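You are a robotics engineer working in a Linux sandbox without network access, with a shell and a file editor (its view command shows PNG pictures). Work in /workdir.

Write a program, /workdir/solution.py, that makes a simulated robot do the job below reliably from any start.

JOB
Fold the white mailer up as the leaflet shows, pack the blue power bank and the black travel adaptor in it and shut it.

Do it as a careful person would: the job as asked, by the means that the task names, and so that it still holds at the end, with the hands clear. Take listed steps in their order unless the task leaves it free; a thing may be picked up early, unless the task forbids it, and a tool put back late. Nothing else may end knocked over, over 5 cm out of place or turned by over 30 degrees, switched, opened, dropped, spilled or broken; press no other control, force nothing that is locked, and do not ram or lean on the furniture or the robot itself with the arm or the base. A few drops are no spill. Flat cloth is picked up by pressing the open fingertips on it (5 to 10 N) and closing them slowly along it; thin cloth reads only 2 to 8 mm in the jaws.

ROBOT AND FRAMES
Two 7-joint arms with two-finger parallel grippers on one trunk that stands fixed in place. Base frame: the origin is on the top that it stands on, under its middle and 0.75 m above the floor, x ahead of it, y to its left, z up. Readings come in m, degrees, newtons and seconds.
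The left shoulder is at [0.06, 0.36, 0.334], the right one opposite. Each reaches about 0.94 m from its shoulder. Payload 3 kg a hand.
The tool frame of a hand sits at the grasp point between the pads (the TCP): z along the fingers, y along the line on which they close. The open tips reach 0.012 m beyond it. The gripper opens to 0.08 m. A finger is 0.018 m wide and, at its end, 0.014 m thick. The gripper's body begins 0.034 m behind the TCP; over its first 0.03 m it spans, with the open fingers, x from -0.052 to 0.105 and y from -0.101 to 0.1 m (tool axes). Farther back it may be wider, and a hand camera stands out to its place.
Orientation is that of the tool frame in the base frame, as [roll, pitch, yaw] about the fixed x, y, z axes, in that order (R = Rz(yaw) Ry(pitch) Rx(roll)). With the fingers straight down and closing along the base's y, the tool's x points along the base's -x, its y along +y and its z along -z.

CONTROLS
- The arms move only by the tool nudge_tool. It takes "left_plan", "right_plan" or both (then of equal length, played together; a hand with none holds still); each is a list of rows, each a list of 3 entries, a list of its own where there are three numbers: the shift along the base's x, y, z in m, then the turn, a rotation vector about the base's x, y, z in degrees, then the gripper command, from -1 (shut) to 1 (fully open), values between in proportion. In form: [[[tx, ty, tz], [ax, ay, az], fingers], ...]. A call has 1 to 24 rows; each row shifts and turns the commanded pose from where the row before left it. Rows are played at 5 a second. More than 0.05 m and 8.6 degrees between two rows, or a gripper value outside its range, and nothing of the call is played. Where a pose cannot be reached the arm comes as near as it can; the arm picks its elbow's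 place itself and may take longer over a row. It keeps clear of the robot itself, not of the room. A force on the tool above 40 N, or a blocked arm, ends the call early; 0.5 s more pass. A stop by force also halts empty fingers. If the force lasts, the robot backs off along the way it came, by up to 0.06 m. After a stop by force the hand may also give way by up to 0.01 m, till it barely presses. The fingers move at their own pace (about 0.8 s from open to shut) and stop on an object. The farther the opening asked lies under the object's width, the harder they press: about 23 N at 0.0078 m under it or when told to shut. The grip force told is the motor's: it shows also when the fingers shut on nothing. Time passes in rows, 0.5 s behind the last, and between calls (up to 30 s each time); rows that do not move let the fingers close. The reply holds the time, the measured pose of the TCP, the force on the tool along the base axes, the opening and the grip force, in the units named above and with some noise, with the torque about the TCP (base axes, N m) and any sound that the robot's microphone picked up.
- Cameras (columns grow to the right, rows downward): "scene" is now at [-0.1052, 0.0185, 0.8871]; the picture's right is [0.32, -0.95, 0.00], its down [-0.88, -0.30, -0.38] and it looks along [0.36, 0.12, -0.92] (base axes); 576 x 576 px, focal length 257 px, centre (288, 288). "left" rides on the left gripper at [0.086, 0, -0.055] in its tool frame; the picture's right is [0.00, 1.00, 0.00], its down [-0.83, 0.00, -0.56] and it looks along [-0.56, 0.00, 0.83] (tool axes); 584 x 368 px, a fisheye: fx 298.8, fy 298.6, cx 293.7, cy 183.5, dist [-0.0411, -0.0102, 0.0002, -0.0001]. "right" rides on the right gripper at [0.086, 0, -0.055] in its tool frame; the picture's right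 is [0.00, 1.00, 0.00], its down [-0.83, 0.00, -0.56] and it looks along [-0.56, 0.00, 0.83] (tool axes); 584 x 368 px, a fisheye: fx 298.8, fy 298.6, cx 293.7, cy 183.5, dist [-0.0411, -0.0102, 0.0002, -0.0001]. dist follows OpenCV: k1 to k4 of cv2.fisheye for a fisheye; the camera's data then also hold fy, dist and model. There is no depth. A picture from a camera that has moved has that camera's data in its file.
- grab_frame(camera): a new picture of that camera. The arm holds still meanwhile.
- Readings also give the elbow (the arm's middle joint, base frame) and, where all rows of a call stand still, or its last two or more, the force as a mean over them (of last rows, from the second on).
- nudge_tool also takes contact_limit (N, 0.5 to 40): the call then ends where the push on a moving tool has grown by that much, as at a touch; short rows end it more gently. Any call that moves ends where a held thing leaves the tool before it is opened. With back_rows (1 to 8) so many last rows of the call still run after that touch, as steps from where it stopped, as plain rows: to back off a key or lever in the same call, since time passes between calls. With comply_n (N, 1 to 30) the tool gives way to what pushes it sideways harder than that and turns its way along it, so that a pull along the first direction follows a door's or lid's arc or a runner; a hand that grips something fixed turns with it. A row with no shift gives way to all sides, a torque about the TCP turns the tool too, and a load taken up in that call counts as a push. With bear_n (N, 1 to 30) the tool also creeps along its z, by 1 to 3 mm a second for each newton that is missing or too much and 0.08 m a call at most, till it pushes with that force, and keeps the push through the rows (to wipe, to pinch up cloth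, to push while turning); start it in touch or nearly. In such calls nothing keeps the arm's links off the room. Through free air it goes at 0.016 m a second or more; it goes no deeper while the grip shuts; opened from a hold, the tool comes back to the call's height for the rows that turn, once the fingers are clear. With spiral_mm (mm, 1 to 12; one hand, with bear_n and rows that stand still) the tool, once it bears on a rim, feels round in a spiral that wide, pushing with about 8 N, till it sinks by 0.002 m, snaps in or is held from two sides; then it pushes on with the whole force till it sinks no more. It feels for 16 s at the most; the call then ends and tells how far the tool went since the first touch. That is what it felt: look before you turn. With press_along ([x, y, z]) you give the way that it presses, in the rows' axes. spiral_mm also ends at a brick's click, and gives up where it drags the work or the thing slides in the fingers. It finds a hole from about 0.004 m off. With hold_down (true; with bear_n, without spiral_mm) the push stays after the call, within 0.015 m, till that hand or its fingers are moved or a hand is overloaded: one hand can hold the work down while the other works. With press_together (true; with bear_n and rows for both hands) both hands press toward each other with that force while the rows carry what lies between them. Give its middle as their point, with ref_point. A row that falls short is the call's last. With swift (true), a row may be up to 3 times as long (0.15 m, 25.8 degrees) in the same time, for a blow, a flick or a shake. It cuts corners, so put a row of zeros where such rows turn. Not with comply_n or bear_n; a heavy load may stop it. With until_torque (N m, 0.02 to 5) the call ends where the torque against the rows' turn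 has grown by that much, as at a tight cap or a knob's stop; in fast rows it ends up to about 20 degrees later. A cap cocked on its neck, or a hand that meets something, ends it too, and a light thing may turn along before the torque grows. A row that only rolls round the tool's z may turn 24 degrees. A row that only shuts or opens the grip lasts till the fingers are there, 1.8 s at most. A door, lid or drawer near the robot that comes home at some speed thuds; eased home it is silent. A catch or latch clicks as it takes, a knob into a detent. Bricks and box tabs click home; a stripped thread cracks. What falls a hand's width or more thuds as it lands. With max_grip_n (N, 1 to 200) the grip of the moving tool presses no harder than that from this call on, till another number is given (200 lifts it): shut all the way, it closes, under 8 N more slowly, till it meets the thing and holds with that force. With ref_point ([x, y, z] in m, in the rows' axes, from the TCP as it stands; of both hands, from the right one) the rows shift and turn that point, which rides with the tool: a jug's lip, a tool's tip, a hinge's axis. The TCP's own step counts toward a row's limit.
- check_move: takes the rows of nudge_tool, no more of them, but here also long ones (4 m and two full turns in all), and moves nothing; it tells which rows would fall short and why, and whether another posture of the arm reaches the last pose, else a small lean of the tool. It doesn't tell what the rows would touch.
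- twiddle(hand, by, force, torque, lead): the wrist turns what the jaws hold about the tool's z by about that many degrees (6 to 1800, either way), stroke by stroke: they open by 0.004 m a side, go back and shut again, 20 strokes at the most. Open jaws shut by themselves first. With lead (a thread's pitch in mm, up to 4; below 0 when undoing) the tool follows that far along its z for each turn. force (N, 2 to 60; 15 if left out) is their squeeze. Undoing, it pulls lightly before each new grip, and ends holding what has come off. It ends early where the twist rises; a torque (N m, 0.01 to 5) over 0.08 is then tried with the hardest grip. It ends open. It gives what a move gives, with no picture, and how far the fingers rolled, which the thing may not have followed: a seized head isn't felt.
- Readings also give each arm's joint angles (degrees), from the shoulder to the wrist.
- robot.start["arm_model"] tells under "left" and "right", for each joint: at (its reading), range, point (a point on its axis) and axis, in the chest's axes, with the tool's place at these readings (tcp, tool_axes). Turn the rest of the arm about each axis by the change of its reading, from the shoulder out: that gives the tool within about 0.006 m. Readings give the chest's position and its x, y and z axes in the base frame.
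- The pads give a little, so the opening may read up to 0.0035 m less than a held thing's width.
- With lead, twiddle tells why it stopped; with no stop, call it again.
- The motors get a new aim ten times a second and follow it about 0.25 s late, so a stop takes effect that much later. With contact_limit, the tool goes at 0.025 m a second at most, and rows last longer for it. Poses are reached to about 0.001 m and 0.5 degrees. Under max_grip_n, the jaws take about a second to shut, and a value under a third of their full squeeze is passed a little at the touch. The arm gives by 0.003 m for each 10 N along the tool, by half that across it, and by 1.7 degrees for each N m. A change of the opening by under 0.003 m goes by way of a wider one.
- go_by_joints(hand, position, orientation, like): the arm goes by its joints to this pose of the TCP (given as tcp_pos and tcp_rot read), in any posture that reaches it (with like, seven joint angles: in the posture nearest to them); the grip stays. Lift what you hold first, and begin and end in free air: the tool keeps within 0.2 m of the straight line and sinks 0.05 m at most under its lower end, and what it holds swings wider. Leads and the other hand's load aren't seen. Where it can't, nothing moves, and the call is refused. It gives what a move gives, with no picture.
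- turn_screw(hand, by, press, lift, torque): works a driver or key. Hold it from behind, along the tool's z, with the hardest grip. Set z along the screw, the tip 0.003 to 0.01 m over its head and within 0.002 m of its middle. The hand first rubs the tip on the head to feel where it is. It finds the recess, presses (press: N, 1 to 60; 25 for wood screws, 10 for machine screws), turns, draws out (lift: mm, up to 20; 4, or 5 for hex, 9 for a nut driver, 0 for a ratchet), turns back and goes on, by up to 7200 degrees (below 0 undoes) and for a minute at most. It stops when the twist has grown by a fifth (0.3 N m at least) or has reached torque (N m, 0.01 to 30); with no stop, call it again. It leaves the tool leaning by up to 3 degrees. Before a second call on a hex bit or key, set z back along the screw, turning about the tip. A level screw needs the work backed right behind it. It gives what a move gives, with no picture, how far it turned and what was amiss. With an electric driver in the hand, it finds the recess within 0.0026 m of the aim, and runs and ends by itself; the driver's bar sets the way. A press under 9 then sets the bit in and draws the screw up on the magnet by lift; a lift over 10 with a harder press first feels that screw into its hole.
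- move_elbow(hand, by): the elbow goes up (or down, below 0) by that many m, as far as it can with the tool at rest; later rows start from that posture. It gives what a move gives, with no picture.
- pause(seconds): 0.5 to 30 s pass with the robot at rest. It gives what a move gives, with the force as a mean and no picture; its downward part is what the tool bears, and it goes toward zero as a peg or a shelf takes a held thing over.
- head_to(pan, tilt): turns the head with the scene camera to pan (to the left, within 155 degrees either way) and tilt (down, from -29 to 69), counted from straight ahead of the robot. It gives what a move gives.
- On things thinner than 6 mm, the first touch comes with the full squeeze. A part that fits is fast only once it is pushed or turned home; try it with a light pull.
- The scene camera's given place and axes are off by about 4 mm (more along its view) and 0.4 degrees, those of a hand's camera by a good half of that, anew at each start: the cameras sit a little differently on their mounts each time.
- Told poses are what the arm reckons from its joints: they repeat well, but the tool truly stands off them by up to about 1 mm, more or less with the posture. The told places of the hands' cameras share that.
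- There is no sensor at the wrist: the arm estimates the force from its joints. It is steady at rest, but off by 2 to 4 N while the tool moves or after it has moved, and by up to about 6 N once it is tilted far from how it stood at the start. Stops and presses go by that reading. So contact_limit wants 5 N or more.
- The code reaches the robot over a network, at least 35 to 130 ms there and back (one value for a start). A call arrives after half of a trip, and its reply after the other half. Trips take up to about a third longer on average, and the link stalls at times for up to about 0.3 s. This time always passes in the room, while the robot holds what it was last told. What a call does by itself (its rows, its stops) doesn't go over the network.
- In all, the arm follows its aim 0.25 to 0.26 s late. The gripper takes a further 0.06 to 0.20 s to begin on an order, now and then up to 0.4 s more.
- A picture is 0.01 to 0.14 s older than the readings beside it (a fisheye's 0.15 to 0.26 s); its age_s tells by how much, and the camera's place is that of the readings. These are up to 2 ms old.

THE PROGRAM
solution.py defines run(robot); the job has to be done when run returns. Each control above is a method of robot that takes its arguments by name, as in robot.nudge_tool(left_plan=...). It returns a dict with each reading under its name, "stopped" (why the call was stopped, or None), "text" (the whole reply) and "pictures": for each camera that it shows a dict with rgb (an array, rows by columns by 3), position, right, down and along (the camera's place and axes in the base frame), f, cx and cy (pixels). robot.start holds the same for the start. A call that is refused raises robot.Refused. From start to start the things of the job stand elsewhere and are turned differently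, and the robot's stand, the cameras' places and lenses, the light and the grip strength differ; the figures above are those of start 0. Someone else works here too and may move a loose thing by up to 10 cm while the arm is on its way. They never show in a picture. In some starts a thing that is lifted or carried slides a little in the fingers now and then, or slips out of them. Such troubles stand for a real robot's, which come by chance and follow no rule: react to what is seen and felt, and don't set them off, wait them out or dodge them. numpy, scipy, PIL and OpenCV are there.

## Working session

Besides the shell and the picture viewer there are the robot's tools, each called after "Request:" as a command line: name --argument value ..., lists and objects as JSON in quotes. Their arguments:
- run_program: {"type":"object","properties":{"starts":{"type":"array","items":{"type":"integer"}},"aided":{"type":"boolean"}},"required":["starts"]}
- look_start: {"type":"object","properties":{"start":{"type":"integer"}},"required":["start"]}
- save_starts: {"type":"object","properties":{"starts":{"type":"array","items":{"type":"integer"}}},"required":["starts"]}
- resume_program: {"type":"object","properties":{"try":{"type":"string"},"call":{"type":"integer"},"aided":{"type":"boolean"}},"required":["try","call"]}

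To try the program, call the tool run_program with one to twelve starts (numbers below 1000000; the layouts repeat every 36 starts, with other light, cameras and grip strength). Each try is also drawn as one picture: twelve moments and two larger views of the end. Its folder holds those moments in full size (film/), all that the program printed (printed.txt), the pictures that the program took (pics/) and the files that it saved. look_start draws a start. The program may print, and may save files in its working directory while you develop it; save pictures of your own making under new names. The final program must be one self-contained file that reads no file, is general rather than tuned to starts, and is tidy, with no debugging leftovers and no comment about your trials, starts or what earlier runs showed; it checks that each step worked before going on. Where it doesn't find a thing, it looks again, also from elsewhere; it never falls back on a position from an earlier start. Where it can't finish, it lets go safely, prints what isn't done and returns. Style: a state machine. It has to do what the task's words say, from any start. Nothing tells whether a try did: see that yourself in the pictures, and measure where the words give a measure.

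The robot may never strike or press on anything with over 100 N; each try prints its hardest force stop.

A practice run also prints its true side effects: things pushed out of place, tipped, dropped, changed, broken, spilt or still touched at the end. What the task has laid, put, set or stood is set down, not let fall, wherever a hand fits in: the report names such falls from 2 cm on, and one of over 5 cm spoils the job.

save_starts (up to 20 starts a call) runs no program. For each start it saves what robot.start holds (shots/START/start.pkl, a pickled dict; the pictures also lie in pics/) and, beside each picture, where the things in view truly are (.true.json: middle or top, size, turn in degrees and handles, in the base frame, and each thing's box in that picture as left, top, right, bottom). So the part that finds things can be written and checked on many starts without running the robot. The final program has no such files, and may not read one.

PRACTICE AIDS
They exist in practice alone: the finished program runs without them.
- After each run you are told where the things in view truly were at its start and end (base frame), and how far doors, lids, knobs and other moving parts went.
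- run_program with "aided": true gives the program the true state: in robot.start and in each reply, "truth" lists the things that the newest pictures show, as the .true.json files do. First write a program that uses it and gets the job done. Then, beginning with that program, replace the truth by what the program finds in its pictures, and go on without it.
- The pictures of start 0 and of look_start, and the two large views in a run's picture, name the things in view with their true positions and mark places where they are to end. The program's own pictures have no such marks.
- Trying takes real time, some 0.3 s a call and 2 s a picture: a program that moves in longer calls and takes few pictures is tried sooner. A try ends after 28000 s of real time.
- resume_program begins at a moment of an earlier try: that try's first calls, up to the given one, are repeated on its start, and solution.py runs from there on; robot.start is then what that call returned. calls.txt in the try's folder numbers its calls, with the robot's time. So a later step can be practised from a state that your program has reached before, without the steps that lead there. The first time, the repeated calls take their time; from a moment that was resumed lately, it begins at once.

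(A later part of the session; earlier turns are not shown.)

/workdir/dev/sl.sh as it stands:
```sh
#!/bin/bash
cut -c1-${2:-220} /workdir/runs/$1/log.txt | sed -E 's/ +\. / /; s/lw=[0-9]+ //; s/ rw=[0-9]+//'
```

Request:
run_program --starts '[100,102,103,104,105,106,107,116,119,125,112,110]' --aided true

```text
start 100: the program ran to its end; ended at 1205 s after 687 calls; force stops 6, the hardest at 40 N; side effects: none; picture: runs/083_start100/film.png
truly, at the start (base frame, m): white mailer middle [0.229, 0.246, 0.002], turned 85.0 degrees; blue power bank middle [0.305, -0.171, 0.011], turned -35.0 degrees; white mailer inside top [0.225, 0.246, 0.003], turned 85.0 degrees; black travel adaptor middle [0.181, 0.552, 0.013], turned 74.0 degrees; folded teal t-shirt middle [-0.004, 0.798, 0.031], turned 91.0 degrees; folded teal t-shirt middle [-0.013, 0.793, 0.01], turned 89.0 degrees; white mailer left front ear middle [0.316, 0.121, 0.002], turned to -0.0 degrees (shut 90.0, open 0.0); white mailer front wall middle [0.326, 0.238, 0.002], turned to 0.0 degrees (shut 90.0, open 0.0)
truly, at the end (base frame, m): white mailer middle [0.271, -0.002, 0.002], turned -91.0 degrees; white mailer right wall top middle [0.27, -0.093, 0.075], turned to 80.3 degrees (shut 90.0, open 0.0); white mailer left wall top middle [0.272, 0.088, 0.075], turned to 80.4 degrees (shut 90.0, open 0.0); white mailer left back ear middle [0.306, 0.087, 0.037], turned to 89.6 degrees (shut 90.0, open 0.0); white mailer right outer wall middle [0.27, -0.096, 0.038], turned to 89.7 degrees (shut 90.0, open 0.0); white mailer right lid wing middle [0.273, -0.085, 0.045], turned to 89.2 degrees (shut 90.0, open 0.0); white mailer left outer wall middle [0.272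, 0.091, 0.038], turned to 89.7 degrees (shut 90.0, open 0.0); white mailer right inner wall middle [0.27, -0.089, 0.04], turned to 99.1 degrees (shut 90.0, open 0.0); white mailer left inner wall middle [0.272, 0.084, 0.04], turned to 99.0 degrees (shut 90.0, open 0.0); white mailer back wall middle [0.333, -0.003, 0.038], turned to 89.6 degrees (shut 90.0, open 0.0); white mailer lid middle [0.273, -0.002, 0.072], turned to 92.6 degrees (shut 90.0, open 0.0)
truly, parts that move: white mailer left front ear turns from 90 (shut) to 0 (open) degrees: -0 at the start, -11.2 to 147.4 on the way, 89.6 at the end; white mailer front wall turns from 90 (shut) to 0 (open) degrees: 0 at the start, -0.1 to 140.5 on the way, 89.8 at the end; white mailer right front ear turns from 90 (shut) to 0 (open) degrees: -0 at the start, -11.2 to 147.1 on the way, 89.6 at the end; white mailer right inner wall turns from 90 (shut) to 0 (open) degrees: 0 at the start, -0.1 to 109.8 on the way, 99.1 at the end; white mailer right wall top turns from 90 (shut) to 0 (open) degrees: 0 at the start, -0.4 to 99 on the way, 80.3 at the end; white mailer right outer wall turns from 90 (shut) to 0 (open) degrees: 0 at the start, -0.6 to 90.3 on the way, 89.7 at the end; white mailer right back ear turns from 90 (shut) to 0 (open) degrees: 0 at the start, -0.9 to 153.6 on the way, 89.6 at the end; white mailer left inner wall turns from 90 (shut) to 0 (open) degrees: 0 at the start, -0.1 to 112.1 on the way, 99 at the end
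Done.

start 102: the program ran to its end; ended at 1130 s after 643 calls; force stops 1, the hardest at 40 N; side effects: none; picture: runs/083_start102/film.png
truly, at the start (base frame, m): white mailer middle [0.27, 0.329, 0.002], turned 79.0 degrees; blue power bank middle [0.223, -0.103, 0.011], turned -126.0 degrees; white mailer inside top [0.266, 0.33, 0.003], turned 79.0 degrees; black travel adaptor middle [0.215, 0.669, 0.013], turned -36.0 degrees; folded teal t-shirt middle [-0.004, 0.898, 0.031], turned 91.0 degrees; folded teal t-shirt middle [-0.013, 0.893, 0.01], turned 89.0 degrees; white mailer left front ear middle [0.342, 0.194, 0.002], turned to -0.0 degrees (shut 90.0, open 0.0); white mailer left inner wall middle [0.229, 0.124, 0.002], turned to 0.0 degrees (shut 90.0, open 0.0); white mailer left wall top middle [0.237, 0.162, 0.002], turned to 0.0 degrees (shut 90.0, open 0.0); white mailer right lid wing middle [0.101, 0.474, 0.002], turned to 0.0 degrees (shut 90.0, open 0.0); white mailer left outer wall middle [0.244, 0.201, 0.002], turned to 0.0 degrees (shut 90.0, open 0.0)
truly, at the end (base frame, m): white mailer middle [0.27, 0.0, 0.002], turned -91.0 degrees; white mailer left wall top middle [0.271, 0.09, 0.075], turned to 81.4 degrees (shut 90.0, open 0.0); white mailer right wall top middle [0.269, -0.091, 0.075], turned to 81.3 degrees (shut 90.0, open 0.0); white mailer left back ear middle [0.305, 0.089, 0.037], turned to 89.6 degrees (shut 90.0, open 0.0); white mailer left outer wall middle [0.271, 0.093, 0.038], turned to 89.7 degrees (shut 90.0, open 0.0); white mailer right outer wall middle [0.269, -0.094, 0.038], turned to 89.7 degrees (shut 90.0, open 0.0); white mailer right lid wing middle [0.273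, -0.083, 0.045], turned to 89.2 degrees (shut 90.0, open 0.0); white mailer left inner wall middle [0.271, 0.086, 0.04], turned to 98.0 degrees (shut 90.0, open 0.0); white mailer right inner wall middle [0.269, -0.087, 0.04], turned to 98.1 degrees (shut 90.0, open 0.0); white mailer back wall middle [0.332, -0.001, 0.038], turned to 88.8 degrees (shut 90.0, open 0.0); white mailer lid middle [0.273, 0.0, 0.072], turned to 93.4 degrees (shut 90.0, open 0.0)
truly, parts that move: white mailer left front ear turns from 90 (shut) to 0 (open) degrees: -0 at the start, -9.9 to 146.9 on the way, 89.6 at the end; white mailer left inner wall turns from 90 (shut) to 0 (open) degrees: 0 at the start, 0 to 104.1 on the way, 98 at the end; white mailer left wall top turns from 90 (shut) to 0 (open) degrees: 0 at the start, 0 to 99.6 on the way, 81.4 at the end; white mailer right lid wing turns from 90 (shut) to 0 (open) degrees: 0 at the start, 0 to 153.5 on the way, 89.2 at the end; white mailer left outer wall turns from 90 (shut) to 0 (open) degrees: 0 at the start, -0.1 to 90.3 on the way, 89.7 at the end; white mailer right front ear turns from 90 (shut) to 0 (open) degrees: -0 at the start, -9.9 to 147.3 on the way, 89.6 at the end; white mailer right outer wall turns from 90 (shut) to 0 (open) degrees: 0 at the start, -0.3 to 90.3 on the way, 89.7 at the end; white mailer right wall top turns from 90 (shut) to 0 (open) degrees: 0 at the start, -0.6 to 99.8 on the way, 81.3 at the end
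Done.

start 103: the program ran to its end; ended at 664 s after 363 calls; force stops 0; side effects: none; picture: runs/083_start103/film.png
truly, at the start (base frame, m): white mailer middle [0.248, 0.258, 0.002], turned 96.0 degrees; blue power bank middle [0.077, -0.154, 0.011], turned -96.0 degrees; white mailer inside top [0.244, 0.258, 0.003], turned 96.0 degrees; black travel adaptor middle [0.156, 0.593, 0.013], turned 173.0 degrees; folded teal t-shirt middle [-0.005, 0.798, 0.031], turned 91.0 degrees; folded teal t-shirt middle [-0.013, 0.793, 0.01], turned 89.0 degrees
truly, at the end (base frame, m): white mailer middle [0.237, 0.241, 0.002], turned -178.0 degrees; blue power bank middle [0.301, 0.662, 0.011], turned -41.0 degrees; white mailer inside top [0.237, 0.237, 0.003], turned -178.0 degrees; black travel adaptor middle [0.156, 0.593, 0.013], turned 173.0 degrees; white mailer left front ear middle [0.351, 0.341, 0.002], turned to 0.0 degrees (shut 90.0, open 0.0); white mailer left wall top middle [0.407, 0.247, 0.001], turned to -1.7 degrees (shut 90.0, open 0.0); white mailer left inner wall middle [0.446, 0.248, -0.001], turned to -1.5 degrees (shut 90.0, open 0.0); white mailer left outer wall middle [0.367, 0.245, 0.002], turned to -0.0 degrees (shut 90.0, open 0.0); white mailer front wall middle [0.234, 0.339, 0.002], turned to 0.0 degrees (shut 90.0, open 0.0); white mailer left back ear middle [0.357, 0.148, 0.002], turned to 0.1 degrees (shut 90.0, open 0.0); white mailer back wall middle [0.24, 0.143, 0.002], turned to -0.0 degrees (shut 90.0, open 0.0); white mailer right front ear middle [0.116, 0.334, 0.002], turned to 0.0 degrees (shut 90.0, open 0.0); white mailer left lid wing middle [0.352, 0.05, 0.002], turned to 0.1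 degrees (shut 90.0, open 0.0); white mailer right outer wall middle [0.107, 0.237, 0.002], turned to -0.0 degrees (shut 90.0, open 0.0); white mailer tuck flap middle [0.246, -0.046, 0.002], turned to 0.1 degrees (shut 90.0, open 0.0); white mailer lid middle [0.243, 0.047, 0.002], turned to 0.0 degrees (shut 90.0, open 0.0)
truly, parts that move: white mailer right front ear turns from 90 (shut) to 0 (open) degrees: -0 at the start, -0 to -0 on the way, 0 at the end; white mailer right wall top turns from 90 (shut) to 0 (open) degrees: 0 at the start, 0 to 0 on the way, 0 at the end; white mailer right inner wall turns from 90 (shut) to 0 (open) degrees: 0 at the start, 0 to 0 on the way, -0 at the end; white mailer right outer wall turns from 90 (shut) to 0 (open) degrees: 0 at the start, 0 to 0 on the way, -0 at the end; white mailer front wall turns from 90 (shut) to 0 (open) degrees: 0 at the start, 0 to 0.1 on the way, 0 at the end; white mailer right back ear turns from 90 (shut) to 0 (open) degrees: 0 at the start, 0 to 0.1 on the way, 0.1 at the end; white mailer left front ear turns from 90 (shut) to 0 (open) degrees: -0 at the start, -0 to 0.1 on the way, 0 at the end; white mailer left inner wall turns from 90 (shut) to 0 (open) degrees: 0 at the start, -1.7 to 0 on the way, -1.5 at the end
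Not done: laying the blank out, creasing the tuck flap, folding the lid's wings, folding the back wall, folding the front wall, turning the left ears in, turning the right ears in, locking the right side, locking the left side, packing the power bank and the adaptor, shutting the lid.

start 104: the program ran to its end; ended at 1138 s after 671 calls; force stops 4, the hardest at 40 N; side effects: none; picture: runs/083_start104/film.png
truly, at the start (base frame, m): white mailer middle [0.258, 0.372, 0.002], turned 103.0 degrees; blue power bank middle [0.286, -0.059, 0.011], turned 166.0 degrees; white mailer inside top [0.255, 0.371, 0.003], turned 103.0 degrees; black travel adaptor middle [0.166, 0.66, 0.013], turned -78.0 degrees; folded teal t-shirt middle [-0.005, 0.898, 0.031], turned 91.0 degrees; folded teal t-shirt middle [-0.013, 0.893, 0.01], turned 89.0 degrees; white mailer left inner wall middle [0.305, 0.168, 0.002], turned to 0.0 degrees (shut 90.0, open 0.0); white mailer right inner wall middle [0.211, 0.576, 0.002], turned to 0.0 degrees (shut 90.0, open 0.0); white mailer left front ear middle [0.379, 0.279, 0.002], turned to -0.0 degrees (shut 90.0, open 0.0); white mailer left wall top middle [0.297, 0.206, 0.002], turned to 0.0 degrees (shut 90.0, open 0.0); white mailer right wall top middle [0.22, 0.537, 0.002], turned to 0.0 degrees (shut 90.0, open 0.0); white mailer left outer wall middle [0.288, 0.245, 0.002], turned to 0.0 degrees (shut 90.0, open 0.0)
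truly, at the end (base frame, m): white mailer middle [0.27, -0.004, 0.002], turned -90.0 degrees; white mailer right wall top middle [0.27, -0.094, 0.075], turned to 79.1 degrees (shut 90.0, open 0.0); white mailer left wall top middle [0.271, 0.086, 0.075], turned to 81.0 degrees (shut 90.0, open 0.0); white mailer left back ear middle [0.305, 0.086, 0.037], turned to 89.6 degrees (shut 90.0, open 0.0); white mailer right outer wall middle [0.27, -0.098, 0.038], turned to 89.7 degrees (shut 90.0, open 0.0); white mailer right lid wing middle [0.273, -0.087, 0.045], turned to 89.2 degrees (shut 90.0, open 0.0); white mailer right inner wall middle [0.27, -0.091, 0.04], turned to 100.3 degrees (shut 90.0, open 0.0); white mailer left outer wall middle [0.271, 0.089, 0.038], turned to 89.7 degrees (shut 90.0, open 0.0); white mailer left inner wall middle [0.271, 0.082, 0.04], turned to 98.3 degrees (shut 90.0, open 0.0); white mailer back wall middle [0.332, -0.005, 0.038], turned to 89.5 degrees (shut 90.0, open 0.0); white mailer lid middle [0.272, -0.004, 0.072], turned to 92.7 degrees (shut 90.0, open 0.0)
truly, parts that move: white mailer left inner wall turns from 90 (shut) to 0 (open) degrees: 0 at the start, 0 to 106.8 on the way, 98.3 at the end; white mailer right inner wall turns from 90 (shut) to 0 (open) degrees: 0 at the start, -1.1 to 110.5 on the way, 100.3 at the end; white mailer left front ear turns from 90 (shut) to 0 (open) degrees: -0 at the start, -9.3 to 147.1 on the way, 89.6 at the end; white mailer left wall top turns from 90 (shut) to 0 (open) degrees: 0 at the start, 0 to 99.4 on the way, 81 at the end; white mailer right wall top turns from 90 (shut) to 0 (open) degrees: 0 at the start, -1 to 86.9 on the way, 79.1 at the end; white mailer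 left outer wall turns from 90 (shut) to 0 (open) degrees: 0 at the start, -0.1 to 90.3 on the way, 89.7 at the end; white mailer front wall turns from 90 (shut) to 0 (open) degrees: 0 at the start, 0 to 139.6 on the way, 89.9 at the end; white mailer right front ear turns from 90 (shut) to 0 (open) degrees: -0 at the start, -9.3 to 146.8 on the way, 89.6 at the end
Done.

start 105: the program ran to its end; ended at 1211 s after 686 calls; force stops 2, the hardest at 40 N; side effects: none; picture: runs/083_start105/film.png
truly, at the start (base frame, m): white mailer middle [0.231, 0.145, 0.002], turned 66.0 degrees; blue power bank middle [0.164, -0.188, 0.011], turned 95.0 degrees; white mailer inside top [0.227, 0.146, 0.003], turned 66.0 degrees; black travel adaptor middle [0.183, 0.581, 0.013], turned 17.0 degrees; folded teal t-shirt middle [-0.004, 0.798, 0.031], turned 91.0 degrees; folded teal t-shirt middle [-0.013, 0.793, 0.01], turned 89.0 degrees; white mailer front wall middle [0.32, 0.104, 0.002], turned to 0.0 degrees (shut 90.0, open 0.0); white mailer right front ear middle [0.368, 0.212, 0.002], turned to -0.0 degrees (shut 90.0, open 0.0); white mailer left front ear middle [0.27, -0.002, 0.002], turned to -0.0 degrees (shut 90.0, open 0.0)
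truly, at the end (base frame, m): white mailer middle [0.272, 0.001, 0.002], turned -91.0 degrees; white mailer left wall top middle [0.273, 0.091, 0.075], turned to 80.4 degrees (shut 90.0, open 0.0); white mailer right wall top middle [0.27, -0.089, 0.075], turned to 80.5 degrees (shut 90.0, open 0.0); white mailer left back ear middle [0.306, 0.091, 0.037], turned to 89.6 degrees (shut 90.0, open 0.0); white mailer left outer wall middle [0.273, 0.094, 0.038], turned to 89.7 degrees (shut 90.0, open 0.0); white mailer right outer wall middle [0.27, -0.093, 0.038], turned to 89.7 degrees (shut 90.0, open 0.0); white mailer left inner wall middle [0.273, 0.087, 0.04], turned to 98.9 degrees (shut 90.0, open 0.0); white mailer right lid wing middle [0.273, -0.082, 0.045], turned to 89.2 degrees (shut 90.0, open 0.0); white mailer right inner wall middle [0.27, -0.086, 0.04], turned to 98.9 degrees (shut 90.0, open 0.0); white mailer lid middle [0.273, 0.001, 0.072], turned to 91.9 degrees (shut 90.0, open 0.0); white mailer back wall middle [0.333, 0.0, 0.038], turned to 90.4 degrees (shut 90.0, open 0.0)
truly, parts that move: white mailer front wall turns from 90 (shut) to 0 (open) degrees: 0 at the start, -0.3 to 139.7 on the way, 89.9 at the end; white mailer right front ear turns from 90 (shut) to 0 (open) degrees: -0 at the start, -9.6 to 147.4 on the way, 89.6 at the end; white mailer left front ear turns from 90 (shut) to 0 (open) degrees: -0 at the start, -10.6 to 147.1 on the way, 89.6 at the end; white mailer right inner wall turns from 90 (shut) to 0 (open) degrees: 0 at the start, -0.9 to 109.4 on the way, 98.9 at the end; white mailer right wall top turns from 90 (shut) to 0 (open) degrees: 0 at the start, -0.9 to 99.1 on the way, 80.5 at the end; white mailer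 right outer wall turns from 90 (shut) to 0 (open) degrees: 0 at the start, -0.8 to 90.3 on the way, 89.7 at the end; white mailer right back ear turns from 90 (shut) to 0 (open) degrees: 0 at the start, -0.6 to 153.1 on the way, 89.6 at the end; white mailer left inner wall turns from 90 (shut) to 0 (open) degrees: 0 at the start, 0 to 110 on the way, 98.9 at the end
Done.

start 106: the program ran to its end; ended at 1179 s after 668 calls; force stops 2, the hardest at 40 N; side effects: none; picture: runs/083_start106/film.png
truly, at the start (base frame, m): white mailer middle [0.254, 0.207, 0.002], turned 116.0 degrees; blue power bank middle [0.176, -0.18, 0.011], turned -111.0 degrees; white mailer inside top [0.25, 0.205, 0.003], turned 116.0 degrees; black travel adaptor middle [0.302, 0.569, 0.013], turned 19.0 degrees; white mailer left front ear middle [0.393, 0.145, 0.002], turned to -0.0 degrees (shut 90.0, open 0.0); white mailer left inner wall middle [0.347, 0.02, 0.002], turned to 0.0 degrees (shut 90.0, open 0.0); white mailer left wall top middle [0.33, 0.055, 0.002], turned to 0.0 degrees (shut 90.0, open 0.0); white mailer left outer wall middle [0.312, 0.09, 0.002], turned to 0.0 degrees (shut 90.0, open 0.0); white mailer front wall middle [0.341, 0.25, 0.002], turned to 0.0 degrees (shut 90.0, open 0.0); white mailer left back ear middle [0.22, 0.058, 0.002], turned to 0.0 degrees (shut 90.0, open 0.0); white mailer right front ear middle [0.288, 0.355, 0.002], turned to -0.0 degrees (shut 90.0, open 0.0); white mailer back wall middle [0.166, 0.163, 0.002], turned to -0.0 degrees (shut 90.0, open 0.0); white mailer right inner wall middle [0.161, 0.394, 0.002], turned to 0.0 degrees (shut 90.0, open 0.0); white mailer right wall top middle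 [0.178, 0.359, 0.002], turned to 0.0 degrees (shut 90.0, open 0.0); white mailer right outer wall middle [0.196, 0.323, 0.002], turned to 0.0 degrees (shut 90.0, open 0.0); white mailer left lid wing middle [0.129, 0.022, 0.002], turned to 0.0 degrees (shut 90.0, open 0.0)
truly, at the end (base frame, m): white mailer middle [0.271, -0.002, 0.002], turned -90.0 degrees; white mailer right wall top middle [0.271, -0.092, 0.075], turned to 80.4 degrees (shut 90.0, open 0.0); white mailer left wall top middle [0.271, 0.088, 0.075], turned to 80.5 degrees (shut 90.0, open 0.0); white mailer right back ear middle [0.306, -0.092, 0.038], turned to 89.6 degrees (shut 90.0, open 0.0); white mailer left back ear middle [0.306, 0.088, 0.038], turned to 89.6 degrees (shut 90.0, open 0.0); white mailer right outer wall middle [0.271, -0.095, 0.038], turned to 89.7 degrees (shut 90.0, open 0.0); white mailer right lid wing middle [0.276, -0.084, 0.045], turned to 89.2 degrees (shut 90.0, open 0.0); white mailer left outer wall middle [0.271, 0.092, 0.038], turned to 89.7 degrees (shut 90.0, open 0.0); white mailer right inner wall middle [0.271, -0.088, 0.04], turned to 99.0 degrees (shut 90.0, open 0.0); white mailer left inner wall middle [0.271, 0.085, 0.04], turned to 98.8 degrees (shut 90.0, open 0.0); white mailer lid middle [0.275, -0.002, 0.072], turned to 94.0 degrees (shut 90.0, open 0.0); white mailer back wall middle [0.334, -0.002, 0.038], turned to 88.2 degrees (shut 90.0, open 0.0)
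truly, parts that move: white mailer left front ear turns from 90 (shut) to 0 (open) degrees: -0 at the start, -13.1 to 147.4 on the way, 89.6 at the end; white mailer left inner wall turns from 90 (shut) to 0 (open) degrees: 0 at the start, -0.2 to 108.5 on the way, 98.8 at the end; white mailer left wall top turns from 90 (shut) to 0 (open) degrees: 0 at the start, -0.1 to 99.7 on the way, 80.5 at the end; white mailer left outer wall turns from 90 (shut) to 0 (open) degrees: 0 at the start, -0.1 to 90.3 on the way, 89.7 at the end; white mailer front wall turns from 90 (shut) to 0 (open) degrees: 0 at the start, 0 to 139.6 on the way, 89.8 at the end; white mailer left back ear turns from 90 (shut) to 0 (open) degrees: 0 at the start, -2.2 to 153.6 on the way, 89.6 at the end; white mailer right front ear turns from 90 (shut) to 0 (open) degrees: -0 at the start, -9.3 to 147.2 on the way, 89.6 at the end; white mailer back wall turns from 90 (shut) to 0 (open) degrees: -0 at the start, -0.1 to 135.5 on the way, 88.2 at the end
Done.

start 107: the program ran to its end; ended at 1306 s after 748 calls; force stops 5, the hardest at 40 N; side effects: none; picture: runs/083_start107/film.png
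truly, at the start (base frame, m): white mailer middle [0.226, 0.3, 0.002], turned 103.0 degrees; blue power bank middle [0.153, -0.143, 0.011], turned -8.0 degrees; white mailer inside top [0.222, 0.299, 0.003], turned 103.0 degrees; black travel adaptor middle [0.166, 0.641, 0.013], turned 92.0 degrees; folded teal t-shirt middle [-0.005, 0.848, 0.031], turned 91.0 degrees; folded teal t-shirt middle [-0.013, 0.843, 0.01], turned 89.0 degrees; white mailer left front ear middle [0.346, 0.206, 0.002], turned to -0.0 degrees (shut 90.0, open 0.0); white mailer left inner wall middle [0.272, 0.096, 0.002], turned to 0.0 degrees (shut 90.0, open 0.0); white mailer left wall top middle [0.263, 0.134, 0.002], turned to 0.0 degrees (shut 90.0, open 0.0); white mailer left outer wall middle [0.255, 0.173, 0.002], turned to 0.0 degrees (shut 90.0, open 0.0)
truly, at the end (base frame, m): white mailer middle [0.271, -0.001, 0.002], turned -91.0 degrees; white mailer right wall top middle [0.27, -0.091, 0.075], turned to 80.2 degrees (shut 90.0, open 0.0); white mailer left wall top middle [0.272, 0.089, 0.075], turned to 80.2 degrees (shut 90.0, open 0.0); white mailer left back ear middle [0.305, 0.089, 0.037], turned to 89.6 degrees (shut 90.0, open 0.0); white mailer right outer wall middle [0.27, -0.094, 0.038], turned to 89.7 degrees (shut 90.0, open 0.0); white mailer left outer wall middle [0.272, 0.093, 0.038], turned to 89.7 degrees (shut 90.0, open 0.0); white mailer right lid wing middle [0.273, -0.083, 0.045], turned to 89.2 degrees (shut 90.0, open 0.0); white mailer right inner wall middle [0.27, -0.087, 0.04], turned to 99.2 degrees (shut 90.0, open 0.0); white mailer left inner wall middle [0.272, 0.086, 0.04], turned to 99.2 degrees (shut 90.0, open 0.0);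 white mailer back wall middle [0.332, -0.001, 0.038], turned to 89.9 degrees (shut 90.0, open 0.0); white mailer lid middle [0.273, -0.001, 0.072], turned to 92.3 degrees (shut 90.0, open 0.0)
truly, parts that move: white mailer left front ear turns from 90 (shut) to 0 (open) degrees: -0 at the start, -12.1 to 147.3 on the way, 89.6 at the end; white mailer left inner wall turns from 90 (shut) to 0 (open) degrees: 0 at the start, -1.9 to 109.5 on the way, 99.2 at the end; white mailer left wall top turns from 90 (shut) to 0 (open) degrees: 0 at the start, -2.2 to 99.4 on the way, 80.2 at the end; white mailer left outer wall turns from 90 (shut) to 0 (open) degrees: 0 at the start, -0.7 to 90.3 on the way, 89.7 at the end; white mailer right front ear turns from 90 (shut) to 0 (open) degrees: -0 at the start, -9.9 to 147 on the way, 89.6 at the end; white mailer front wall turns from 90 (shut) to 0 (open) degrees: 0 at the start, 0 to 139.9 on the way, 89.8 at the end; white mailer right outer wall turns from 90 (shut) to 0 (open) degrees: 0 at the start, -0.5 to 90.3 on the way, 89.7 at the end; white mailer right wall top turns from 90 (shut) to 0 (open) degrees: 0 at the start, 0 to 99.4 on the way, 80.2 at the end
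While making room: the blue power bank is not where it was.
Done.

start 116: the program ran to its end; ended at 1156 s after 685 calls; force stops 3, the hardest at 40 N; side effects: none; picture: runs/083_start116/film.png
truly, at the start (base frame, m): white mailer middle [0.255, 0.166, 0.002], turned 76.0 degrees; blue power bank middle [0.243, -0.155, 0.011], turned 89.0 degrees; white mailer inside top [0.251, 0.167, 0.003], turned 76.0 degrees; black travel adaptor middle [0.203, 0.623, 0.013], turned -36.0 degrees; folded teal t-shirt middle [-0.004, 0.798, 0.031], turned 91.0 degrees; folded teal t-shirt middle [-0.013, 0.793, 0.01], turned 89.0 degrees; white mailer left front ear middle [0.32, 0.029, 0.002], turned to -0.0 degrees (shut 90.0, open 0.0); white mailer front wall middle [0.349, 0.143, 0.002], turned to 0.0 degrees (shut 90.0, open 0.0); white mailer right front ear middle [0.377, 0.257, 0.002], turned to -0.0 degrees (shut 90.0, open 0.0); white mailer left outer wall middle [0.223, 0.04, 0.002], turned to 0.0 degrees (shut 90.0, open 0.0); white mailer left wall top middle [0.213, 0.002, 0.002], turned to 0.0 degrees (shut 90.0, open 0.0); white mailer left inner wall middle [0.204, -0.036, 0.002], turned to 0.0 degrees (shut 90.0, open 0.0)
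truly, at the end (base frame, m): white mailer middle [0.272, -0.001, 0.002], turned -91.0 degrees; white mailer left wall top middle [0.273, 0.089, 0.075], turned to 79.6 degrees (shut 90.0, open 0.0); white mailer right wall top middle [0.271, -0.091, 0.075], turned to 80.5 degrees (shut 90.0, open 0.0); white mailer left back ear middle [0.307, 0.089, 0.037], turned to 89.6 degrees (shut 90.0, open 0.0); white mailer left outer wall middle [0.273, 0.093, 0.038], turned to 89.7 degrees (shut 90.0, open 0.0); white mailer right outer wall middle [0.271, -0.094, 0.038], turned to 89.7 degrees (shut 90.0, open 0.0); white mailer right lid wing middle [0.274, -0.083, 0.045], turned to 89.2 degrees (shut 90.0, open 0.0); white mailer left inner wall middle [0.273, 0.086, 0.04], turned to 99.7 degrees (shut 90.0, open 0.0); white mailer right inner wall middle [0.271, -0.087, 0.04], turned to 98.9 degrees (shut 90.0, open 0.0); white mailer back wall middle [0.334, -0.002, 0.038], turned to 89.6 degrees (shut 90.0, open 0.0); white mailer lid middle [0.274, -0.001, 0.072], turned to 92.6 degrees (shut 90.0, open 0.0)
truly, parts that move: white mailer left front ear turns from 90 (shut) to 0 (open) degrees: -0 at the start, -10.2 to 147.3 on the way, 89.6 at the end; white mailer front wall turns from 90 (shut) to 0 (open) degrees: 0 at the start, 0 to 140 on the way, 89.8 at the end; white mailer right front ear turns from 90 (shut) to 0 (open) degrees: -0 at the start, -10.2 to 146.6 on the way, 89.6 at the end; white mailer left outer wall turns from 90 (shut) to 0 (open) degrees: 0 at the start, -0.1 to 90.3 on the way, 89.7 at the end; white mailer left wall top turns from 90 (shut) to 0 (open) degrees: 0 at the start, 0 to 99.5 on the way, 79.6 at the end; white mailer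 left inner wall turns from 90 (shut) to 0 (open) degrees: 0 at the start, -0.1 to 109.8 on the way, 99.7 at the end; white mailer right inner wall turns from 90 (shut) to 0 (open) degrees: 0 at the start, 0 to 108.4 on the way, 98.9 at the end; white mailer right wall top turns from 90 (shut) to 0 (open) degrees: 0 at the start, -0.2 to 99.9 on the way, 80.5 at the end
Done.

start 119: the program ran to its end; ended at 1316 s after 741 calls; force stops 6, the hardest at 40 N; side effects: none; picture: runs/083_start119/film.png
truly, at the start (base frame, m): white mailer middle [0.24, 0.335, 0.002], turned 79.0 degrees; blue power bank middle [0.258, -0.106, 0.011], turned 96.0 degrees; white mailer inside top [0.236, 0.336, 0.003], turned 79.0 degrees; black travel adaptor middle [0.161, 0.671, 0.013], turned -21.0 degrees; folded teal t-shirt middle [-0.004, 0.898, 0.031], turned 91.0 degrees; folded teal t-shirt middle [-0.013, 0.893, 0.01], turned 89.0 degrees; white mailer right lid wing middle [0.07, 0.48, 0.002], turned to 0.0 degrees (shut 90.0, open 0.0); white mailer left front ear middle [0.312, 0.201, 0.002], turned to -0.0 degrees (shut 90.0, open 0.0); white mailer right inner wall middle [0.28, 0.54, 0.002], turned to 0.0 degrees (shut 90.0, open 0.0); white mailer right back ear middle [0.168, 0.469, 0.002], turned to 0.0 degrees (shut 90.0, open 0.0); white mailer right wall top middle [0.273, 0.502, 0.002], turned to 0.0 degrees (shut 90.0, open 0.0); white mailer front wall middle [0.336, 0.316, 0.002], turned to 0.0 degrees (shut 90.0, open 0.0)
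truly, at the end (base frame, m): white mailer middle [0.271, -0.003, 0.002], turned -90.0 degrees; white mailer right wall top middle [0.271, -0.093, 0.075], turned to 81.5 degrees (shut 90.0, open 0.0); white mailer left wall top middle [0.271, 0.088, 0.075], turned to 80.6 degrees (shut 90.0, open 0.0); white mailer left back ear middle [0.304, 0.088, 0.037], turned to 89.6 degrees (shut 90.0, open 0.0); white mailer right outer wall middle [0.271, -0.096, 0.038], turned to 89.7 degrees (shut 90.0, open 0.0); white mailer left outer wall middle [0.271, 0.091, 0.038], turned to 89.7 degrees (shut 90.0, open 0.0); white mailer right lid wing middle [0.273, -0.085, 0.045], turned to 89.2 degrees (shut 90.0, open 0.0); white mailer right inner wall middle [0.271, -0.089, 0.04], turned to 97.9 degrees (shut 90.0, open 0.0); white mailer left inner wall middle [0.271, 0.084, 0.04], turned to 98.7 degrees (shut 90.0, open 0.0); white mailer back wall middle [0.332, -0.003, 0.038], turned to 90.2 degrees (shut 90.0, open 0.0); white mailer lid middle [0.272, -0.003, 0.072], turned to 92.0 degrees (shut 90.0, open 0.0)
truly, parts that move: white mailer right lid wing turns from 90 (shut) to 0 (open) degrees: 0 at the start, 0 to 152.1 on the way, 89.2 at the end; white mailer left front ear turns from 90 (shut) to 0 (open) degrees: -0 at the start, -8.3 to 145.9 on the way, 89.6 at the end; white mailer right inner wall turns from 90 (shut) to 0 (open) degrees: 0 at the start, -1 to 107.3 on the way, 97.9 at the end; white mailer right back ear turns from 90 (shut) to 0 (open) degrees: 0 at the start, -1.6 to 153.2 on the way, 89.6 at the end; white mailer right wall top turns from 90 (shut) to 0 (open) degrees: 0 at the start, -0.9 to 99.3 on the way, 81.5 at the end; white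 mailer front wall turns from 90 (shut) to 0 (open) degrees: 0 at the start, -0.3 to 139.1 on the way, 89.5 at the end; white mailer right front ear turns from 90 (shut) to 0 (open) degrees: -0 at the start, -8.3 to 147.4 on the way, 89.6 at the end; white mailer right outer wall turns from 90 (shut) to 0 (open) degrees: 0 at the start, -0.1 to 90.3 on the way, 89.7 at the end
Done.

start 125: the program ran to its end; ended at 1233 s after 722 calls; force stops 6, the hardest at 40 N; side effects: none; picture: runs/083_start125/film.png
truly, at the start (base frame, m): white mailer middle [0.185, 0.176, 0.002], turned 80.0 degrees; blue power bank middle [0.2, -0.174, 0.011], turned 21.0 degrees; white mailer inside top [0.181, 0.177, 0.003], turned 80.0 degrees; black travel adaptor middle [0.27, 0.541, 0.013], turned -163.0 degrees; folded teal t-shirt middle [-0.054, 0.798, 0.031], turned 91.0 degrees; folded teal t-shirt middle [-0.063, 0.793, 0.01], turned 89.0 degrees
truly, at the end (base frame, m): white mailer middle [0.267, -0.003, 0.002], turned -91.0 degrees; white mailer right wall top middle [0.266, -0.093, 0.075], turned to 82.1 degrees (shut 90.0, open 0.0); white mailer left wall top middle [0.268, 0.087, 0.075], turned to 80.7 degrees (shut 90.0, open 0.0); white mailer right back ear middle [0.301, -0.094, 0.038], turned to 89.5 degrees (shut 90.0, open 0.0); white mailer left back ear middle [0.303, 0.087, 0.038], turned to 89.5 degrees (shut 90.0, open 0.0); white mailer right outer wall middle [0.266, -0.097, 0.038], turned to 89.7 degrees (shut 90.0, open 0.0); white mailer right lid wing middle [0.271, -0.086, 0.045], turned to 89.2 degrees (shut 90.0, open 0.0); white mailer left outer wall middle [0.269, 0.09, 0.038], turned to 89.7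 degrees (shut 90.0, open 0.0); white mailer right inner wall middle [0.266, -0.089, 0.04], turned to 97.3 degrees (shut 90.0, open 0.0); white mailer left inner wall middle [0.268, 0.083, 0.04], turned to 98.7 degrees (shut 90.0, open 0.0); white mailer back wall middle [0.33, -0.004, 0.038], turned to 88.1 degrees (shut 90.0, open 0.0); white mailer lid middle [0.271, -0.003, 0.072], turned to 94.1 degrees (shut 90.0, open 0.0)
truly, parts that move: white mailer right front ear turns from 90 (shut) to 0 (open) degrees: -0 at the start, -10.6 to 147 on the way, 89.6 at the end; white mailer right inner wall turns from 90 (shut) to 0 (open) degrees: 0 at the start, -0.1 to 109.4 on the way, 97.3 at the end; white mailer right wall top turns from 90 (shut) to 0 (open) degrees: 0 at the start, -0.1 to 99.6 on the way, 82.1 at the end; white mailer right outer wall turns from 90 (shut) to 0 (open) degrees: 0 at the start, 0 to 90.3 on the way, 89.7 at the end; white mailer left front ear turns from 90 (shut) to 0 (open) degrees: -0 at the start, -10.6 to 147 on the way, 89.6 at the end; white mailer left inner wall turns from 90 (shut) to 0 (open) degrees: 0 at the start, -0.1 to 109.5 on the way, 98.7 at the end; white mailer left wall top turns from 90 (shut) to 0 (open) degrees: 0 at the start, -0.1 to 99.4 on the way, 80.7 at the end; white mailer front wall turns from 90 (shut) to 0 (open) degrees: 0 at the start, -0.3 to 140.2 on the way, 90.3 at the end
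Done.

start 112: the program ran to its end; ended at 1212 s after 715 calls; force stops 5, the hardest at 40 N; side effects: none; picture: runs/083_start112/film.png
truly, at the start (base frame, m): white mailer middle [0.225, 0.307, 0.002], turned 110.0 degrees; blue power bank middle [0.157, -0.162, 0.011], turned 95.0 degrees; white mailer inside top [0.222, 0.306, 0.003], turned 110.0 degrees; black travel adaptor middle [0.238, 0.561, 0.013], turned 94.0 degrees; white mailer right front ear middle [0.276, 0.451, 0.002], turned to -0.0 degrees (shut 90.0, open 0.0); white mailer front wall middle [0.317, 0.341, 0.002], turned to 0.0 degrees (shut 90.0, open 0.0); white mailer right outer wall middle [0.181, 0.429, 0.002], turned to 0.0 degrees (shut 90.0, open 0.0); white mailer right wall top middle [0.167, 0.467, 0.002], turned to 0.0 degrees (shut 90.0, open 0.0); white mailer left inner wall middle [0.297, 0.111, 0.002], turned to 0.0 degrees (shut 90.0, open 0.0); white mailer right inner wall middle [0.153, 0.504, 0.002], turned to 0.0 degrees (shut 90.0, open 0.0); white mailer left front ear middle [0.357, 0.23, 0.002], turned to -0.0 degrees (shut 90.0, open 0.0); white mailer left wall top middle [0.284, 0.148, 0.002], turned to 0.0 degrees (shut 90.0, open 0.0); white mailer right back ear middle [0.094, 0.385, 0.002], turned to 0.0 degrees (shut 90.0, open 0.0); white mailer left outer wall middle [0.27, 0.185, 0.002], turned to 0.0 degrees (shut 90.0, open 0.0); white mailer back wall middle [0.133, 0.274, 0.002], turned to -0.0 degrees (shut 90.0, open 0.0)
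truly, at the end (base frame, m): white mailer middle [0.275, -0.001, 0.002], turned -90.0 degrees; white mailer right wall top middle [0.274, -0.092, 0.075], turned to 80.1 degrees (shut 90.0, open 0.0); white mailer left wall top middle [0.275, 0.089, 0.075], turned to 82.2 degrees (shut 90.0, open 0.0); white mailer left back ear middle [0.309, 0.088, 0.037], turned to 89.6 degrees (shut 90.0, open 0.0); white mailer right outer wall middle [0.274, -0.095, 0.038], turned to 89.7 degrees (shut 90.0, open 0.0); white mailer left outer wall middle [0.275, 0.092, 0.038], turned to 89.7 degrees (shut 90.0, open 0.0); white mailer right lid wing middle [0.276, -0.084, 0.045], turned to 89.2 degrees (shut 90.0, open 0.0); white mailer right inner wall middle [0.274, -0.088, 0.04], turned to 99.2 degrees (shut 90.0, open 0.0); white mailer left inner wall middle [0.275, 0.085, 0.039], turned to 97.2 degrees (shut 90.0, open 0.0); white mailer back wall middle [0.336, -0.002, 0.038], turned to 90.1 degrees (shut 90.0, open 0.0); white mailer lid middle [0.276, -0.001, 0.072], turned to 92.1 degrees (shut 90.0, open 0.0)
truly, parts that move: white mailer right front ear turns from 90 (shut) to 0 (open) degrees: -0 at the start, -9 to 146.7 on the way, 89.6 at the end; white mailer front wall turns from 90 (shut) to 0 (open) degrees: 0 at the start, 0 to 139.4 on the way, 89.9 at the end; white mailer right outer wall turns from 90 (shut) to 0 (open) degrees: 0 at the start, -0.2 to 90.3 on the way, 89.7 at the end; white mailer right wall top turns from 90 (shut) to 0 (open) degrees: 0 at the start, 0 to 99.3 on the way, 80.1 at the end; white mailer left inner wall turns from 90 (shut) to 0 (open) degrees: 0 at the start, -1.1 to 105.8 on the way, 97.2 at the end; white mailer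 right inner wall turns from 90 (shut) to 0 (open) degrees: 0 at the start, 0 to 104.8 on the way, 99.2 at the end; white mailer left front ear turns from 90 (shut) to 0 (open) degrees: -0 at the start, -11 to 147.2 on the way, 89.6 at the end; white mailer left wall top turns from 90 (shut) to 0 (open) degrees: 0 at the start, -1.5 to 99.3 on the way, 82.2 at the end
While packing the power bank and the adaptor: the blue power bank is not where it was.
Done.

start 110: the program ran to its end; ended at 1226 s after 692 calls; force stops 4, the hardest at 40 N; side effects: none; picture: runs/083_start110/film.png
truly, at the start (base frame, m): white mailer middle [0.267, 0.232, 0.002], turned 101.0 degrees; blue power bank middle [0.192, -0.15, 0.011], turned 166.0 degrees; white mailer inside top [0.263, 0.231, 0.003], turned 101.0 degrees; black travel adaptor middle [0.245, 0.608, 0.013], turned 1.0 degrees; white mailer right front ear middle [0.34, 0.366, 0.002], turned to -0.0 degrees (shut 90.0, open 0.0); white mailer right inner wall middle [0.228, 0.438, 0.002], turned to 0.0 degrees (shut 90.0, open 0.0); white mailer right wall top middle [0.235, 0.399, 0.002], turned to 0.0 degrees (shut 90.0, open 0.0); white mailer right outer wall middle [0.243, 0.36, 0.002], turned to 0.0 degrees (shut 90.0, open 0.0); white mailer front wall middle [0.363, 0.25, 0.002], turned to 0.0 degrees (shut 90.0, open 0.0); white mailer right back ear middle [0.15, 0.33, 0.002], turned to 0.0 degrees (shut 90.0, open 0.0); white mailer left front ear middle [0.384, 0.134, 0.002], turned to -0.0 degrees (shut 90.0, open 0.0); white mailer left inner wall middle [0.305, 0.027, 0.002], turned to 0.0 degrees (shut 90.0, open 0.0); white mailer left wall top middle [0.298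, 0.065, 0.002], turned to 0.0 degrees (shut 90.0, open 0.0); white mailer back wall middle [0.17, 0.214, 0.002], turned to -0.0 degrees (shut 90.0, open 0.0); white mailer left outer wall middle [0.291, 0.104, 0.002], turned to 0.0 degrees (shut 90.0, open 0.0); white mailer right lid wing middle [0.055, 0.304, 0.002], turned to 0.0 degrees (shut 90.0, open 0.0)
truly, at the end (base frame, m): white mailer middle [0.271, -0.003, 0.002], turned -90.0 degrees; white mailer right wall top middle [0.27, -0.093, 0.075], turned to 80.5 degrees (shut 90.0, open 0.0); white mailer left wall top middle [0.271, 0.087, 0.075], turned to 80.6 degrees (shut 90.0, open 0.0); white mailer left back ear middle [0.306, 0.087, 0.037], turned to 89.6 degrees (shut 90.0, open 0.0); white mailer right outer wall middle [0.27, -0.096, 0.038], turned to 89.7 degrees (shut 90.0, open 0.0); white mailer right lid wing middle [0.274, -0.085, 0.045], turned to 89.2 degrees (shut 90.0, open 0.0); white mailer left outer wall middle [0.271, 0.091, 0.038], turned to 89.7 degrees (shut 90.0, open 0.0); white mailer right inner wall middle [0.27, -0.089, 0.04], turned to 98.9 degrees (shut 90.0, open 0.0); white mailer left inner wall middle [0.271, 0.083, 0.04], turned to 98.8 degrees (shut 90.0, open 0.0); white mailer back wall middle [0.333, -0.003, 0.038], turned to 88.8 degrees (shut 90.0, open 0.0); white mailer lid middle [0.274, -0.003, 0.072], turned to 93.4 degrees (shut 90.0, open 0.0)
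truly, parts that move: white mailer right front ear turns from 90 (shut) to 0 (open) degrees: -0 at the start, -7.9 to 147.2 on the way, 89.6 at the end; white mailer right inner wall turns from 90 (shut) to 0 (open) degrees: 0 at the start, 0 to 108.5 on the way, 98.9 at the end; white mailer right wall top turns from 90 (shut) to 0 (open) degrees: 0 at the start, 0 to 99.4 on the way, 80.5 at the end; white mailer right outer wall turns from 90 (shut) to 0 (open) degrees: 0 at the start, -0.2 to 90.3 on the way, 89.7 at the end; white mailer front wall turns from 90 (shut) to 0 (open) degrees: 0 at the start, -0.3 to 138.9 on the way, 89.4 at the end; white mailer right back ear turns from 90 (shut) to 0 (open) degrees: 0 at the start, 0 to 153.2 on the way, 89.6 at the end; white mailer left front ear turns from 90 (shut) to 0 (open) degrees: -0 at the start, -12.2 to 147.2 on the way, 89.6 at the end; white mailer left inner wall turns from 90 (shut) to 0 (open) degrees: 0 at the start, -0.9 to 101.2 on the way, 98.8 at the end
Done.
```

```bash
cd /workdir; dev/sl.sh 083_start103 220 | head -90
```

```text
== survey [0] t=0
[15] blank t=22 0.248,0.258,95.8 err -0.3,-0.2,-0.3
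  table [-0.435  0.405 -0.565  0.985]
  item blue  0.076,-0.154,84 err -0.6,0.1,0.5 
  item black 0.158,0.594,172 err 1.9,0.8,-1.5 
== clear [15] t=22
  item blue  0.077,-0.154,84 err -0.2,-0.4,0.0 
[24]   pick t=39 | box 248,258,96 
[27]   carry t=51 | box 248,258,96 
   [29] nudge_tool stopped in row 6 (left hand): the force on the tool changed by as much as was asked; the commanded pose now li 
[31]   set_down t=56 | box 248,258,96 
  item blue  0.301,0.662,140 err 0.4,-0.4,0.5 
== clear [33] t=58
== lay_out [33] t=58
[36] blank t=61 0.248,0.258,96.1 err -0.1,0.1,-0.0
[43]   push t=78 | box 291,311,128 
== lay_out [43] t=78
[46] blank t=84 0.292,0.311,127.9 err 0.2,-0.1,-0.1
[52]   push t=96 | box 228,275,124 
== lay_out [52] t=96
[55] blank t=99 0.228,0.275,124.0 err -0.0,0.0,-0.0
[62]   push t=115 | box 244,331,151 
== lay_out [62] t=115
[65] blank t=119 0.244,0.331,150.5 err -0.0,-0.0,-0.2
[72]   push t=136 | box 242,376,169 li=-2 lt=-2
== lay_out [72] t=136
[75] blank t=138 0.242,0.375,169.1 err 0.1,-0.2,-0.2
[81]   push t=152 | box 239,386,173 li=-2 lt=-2
== lay_out [81] t=152
[84] blank t=154 0.239,0.385,172.8 err 0.0,-0.3,-0.2
[91]   push t=170 | box 209,386,-180 
== lay_out [91] t=170
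[94] blank t=174 0.209,0.386,180.0 err 0.5,0.1,-0.2
[100]   drag t=189 | box 242,240,-179 
== lay_out [100] t=189
[103] blank t=192 0.242,0.240,-179.5 err -0.0,-0.3,-0.2
[109]   push t=206 | box 242,240,-179 
== lay_out [109] t=206
[112] blank t=210 0.242,0.240,-179.4 err -0.0,-0.2,-0.1
[118]   push t=222 | box 241,240,-179 
== lay_out [118] t=222
[121] blank t=225 0.241,0.240,-179.2 err 0.0,-0.2,-0.2
[127]   push t=238 | box 241,240,-179 lt=-2
== lay_out [127] t=238
[130] blank t=240 0.241,0.240,-179.2 err -0.1,-0.1,-0.2
[136]   push t=254 | box 239,241,-179 lt=-2
== lay_out [136] t=254
[139] blank t=256 0.239,0.240,-178.8 err -0.4,-0.4,-0.1
[145]   push t=269 | box 239,241,-179 lt=-2
== lay_out [145] t=269
[148] blank t=271 0.239,0.240,-178.8 err -0.4,-0.4,-0.1
[154]   push t=286 | box 239,241,-179 lt=-2
== lay_out [154] t=286
[157] blank t=288 0.239,0.240,-178.8 err -0.4,-0.4,-0.1
[163]   push t=301 | box 239,241,-179 lt=-2
== lay_out [163] t=301
[166] blank t=303 0.239,0.240,-178.8 err -0.5,-0.4,-0.1
[172]   push t=318 | box 239,241,-179 lt=-2
== lay_out [172] t=318
[175] blank t=320 0.239,0.240,-178.8 err -0.4,-0.5,-0.1
[181]   push t=334 | box 239,241,-179 lt=-2
== lay_out [181] t=334
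[184] blank t=337 0.239,0.240,-178.8 err -0.4,-0.4,-0.1
[190]   push t=351 | box 239,241,-179 lt=-2
== lay_out [190] t=351
[193] blank t=353 0.239,0.240,-178.8 err -0.5,-0.4,-0.1
[199]   push t=369 | box 239,241,-179 lt=-2
== lay_out [199] t=369
[202] blank t=372 0.239,0.240,-178.8 err -0.4,-0.4,-0.1
[208]   push t=386 | box 239,241,-179 lt=-2
== lay_out [208] t=386
[211] blank t=388 0.239,0.240,-178.8 err -0.4,-0.4,-0.1
[217]   push t=402 | box 239,241,-179 lt=-2
== lay_out [217] t=402
[220] blank t=405 0.239,0.241,-178.8 err -0.5,-0.4,-0.1
[226]   push t=419 | box 239,241,-179 lt=-2
== lay_out [226] t=419
[229] blank t=422 0.239,0.241,-178.8 err -0.4,-0.3,-0.1
[235]   push t=436 | box 239,241,-179 lt=-2
== lay_out [235] t=436
[238] blank t=439 0.238,0.241,-178.7 err -0.4,-0.3,-0.1
[244]   push t=454 | box 239,241,-179 lt=-2
== lay_out [244] t=454
[247] blank t=456 0.238,0.241,-178.7 err -0.4,-0.3,-0.1
[253]   push t=471 | box 239,241,-179 lt=-2
== lay_out [253] t=471
[256] blank t=473 0.238,0.241,-178.7 err -0.4,-0.2,-0.1
[262]   push t=486 | box 239,241,-179 lt=-2
== lay_out [262] t=486
[265] blank t=488 0.238,0.241,-178.7 err -0.4,-0.2,-0.1
```

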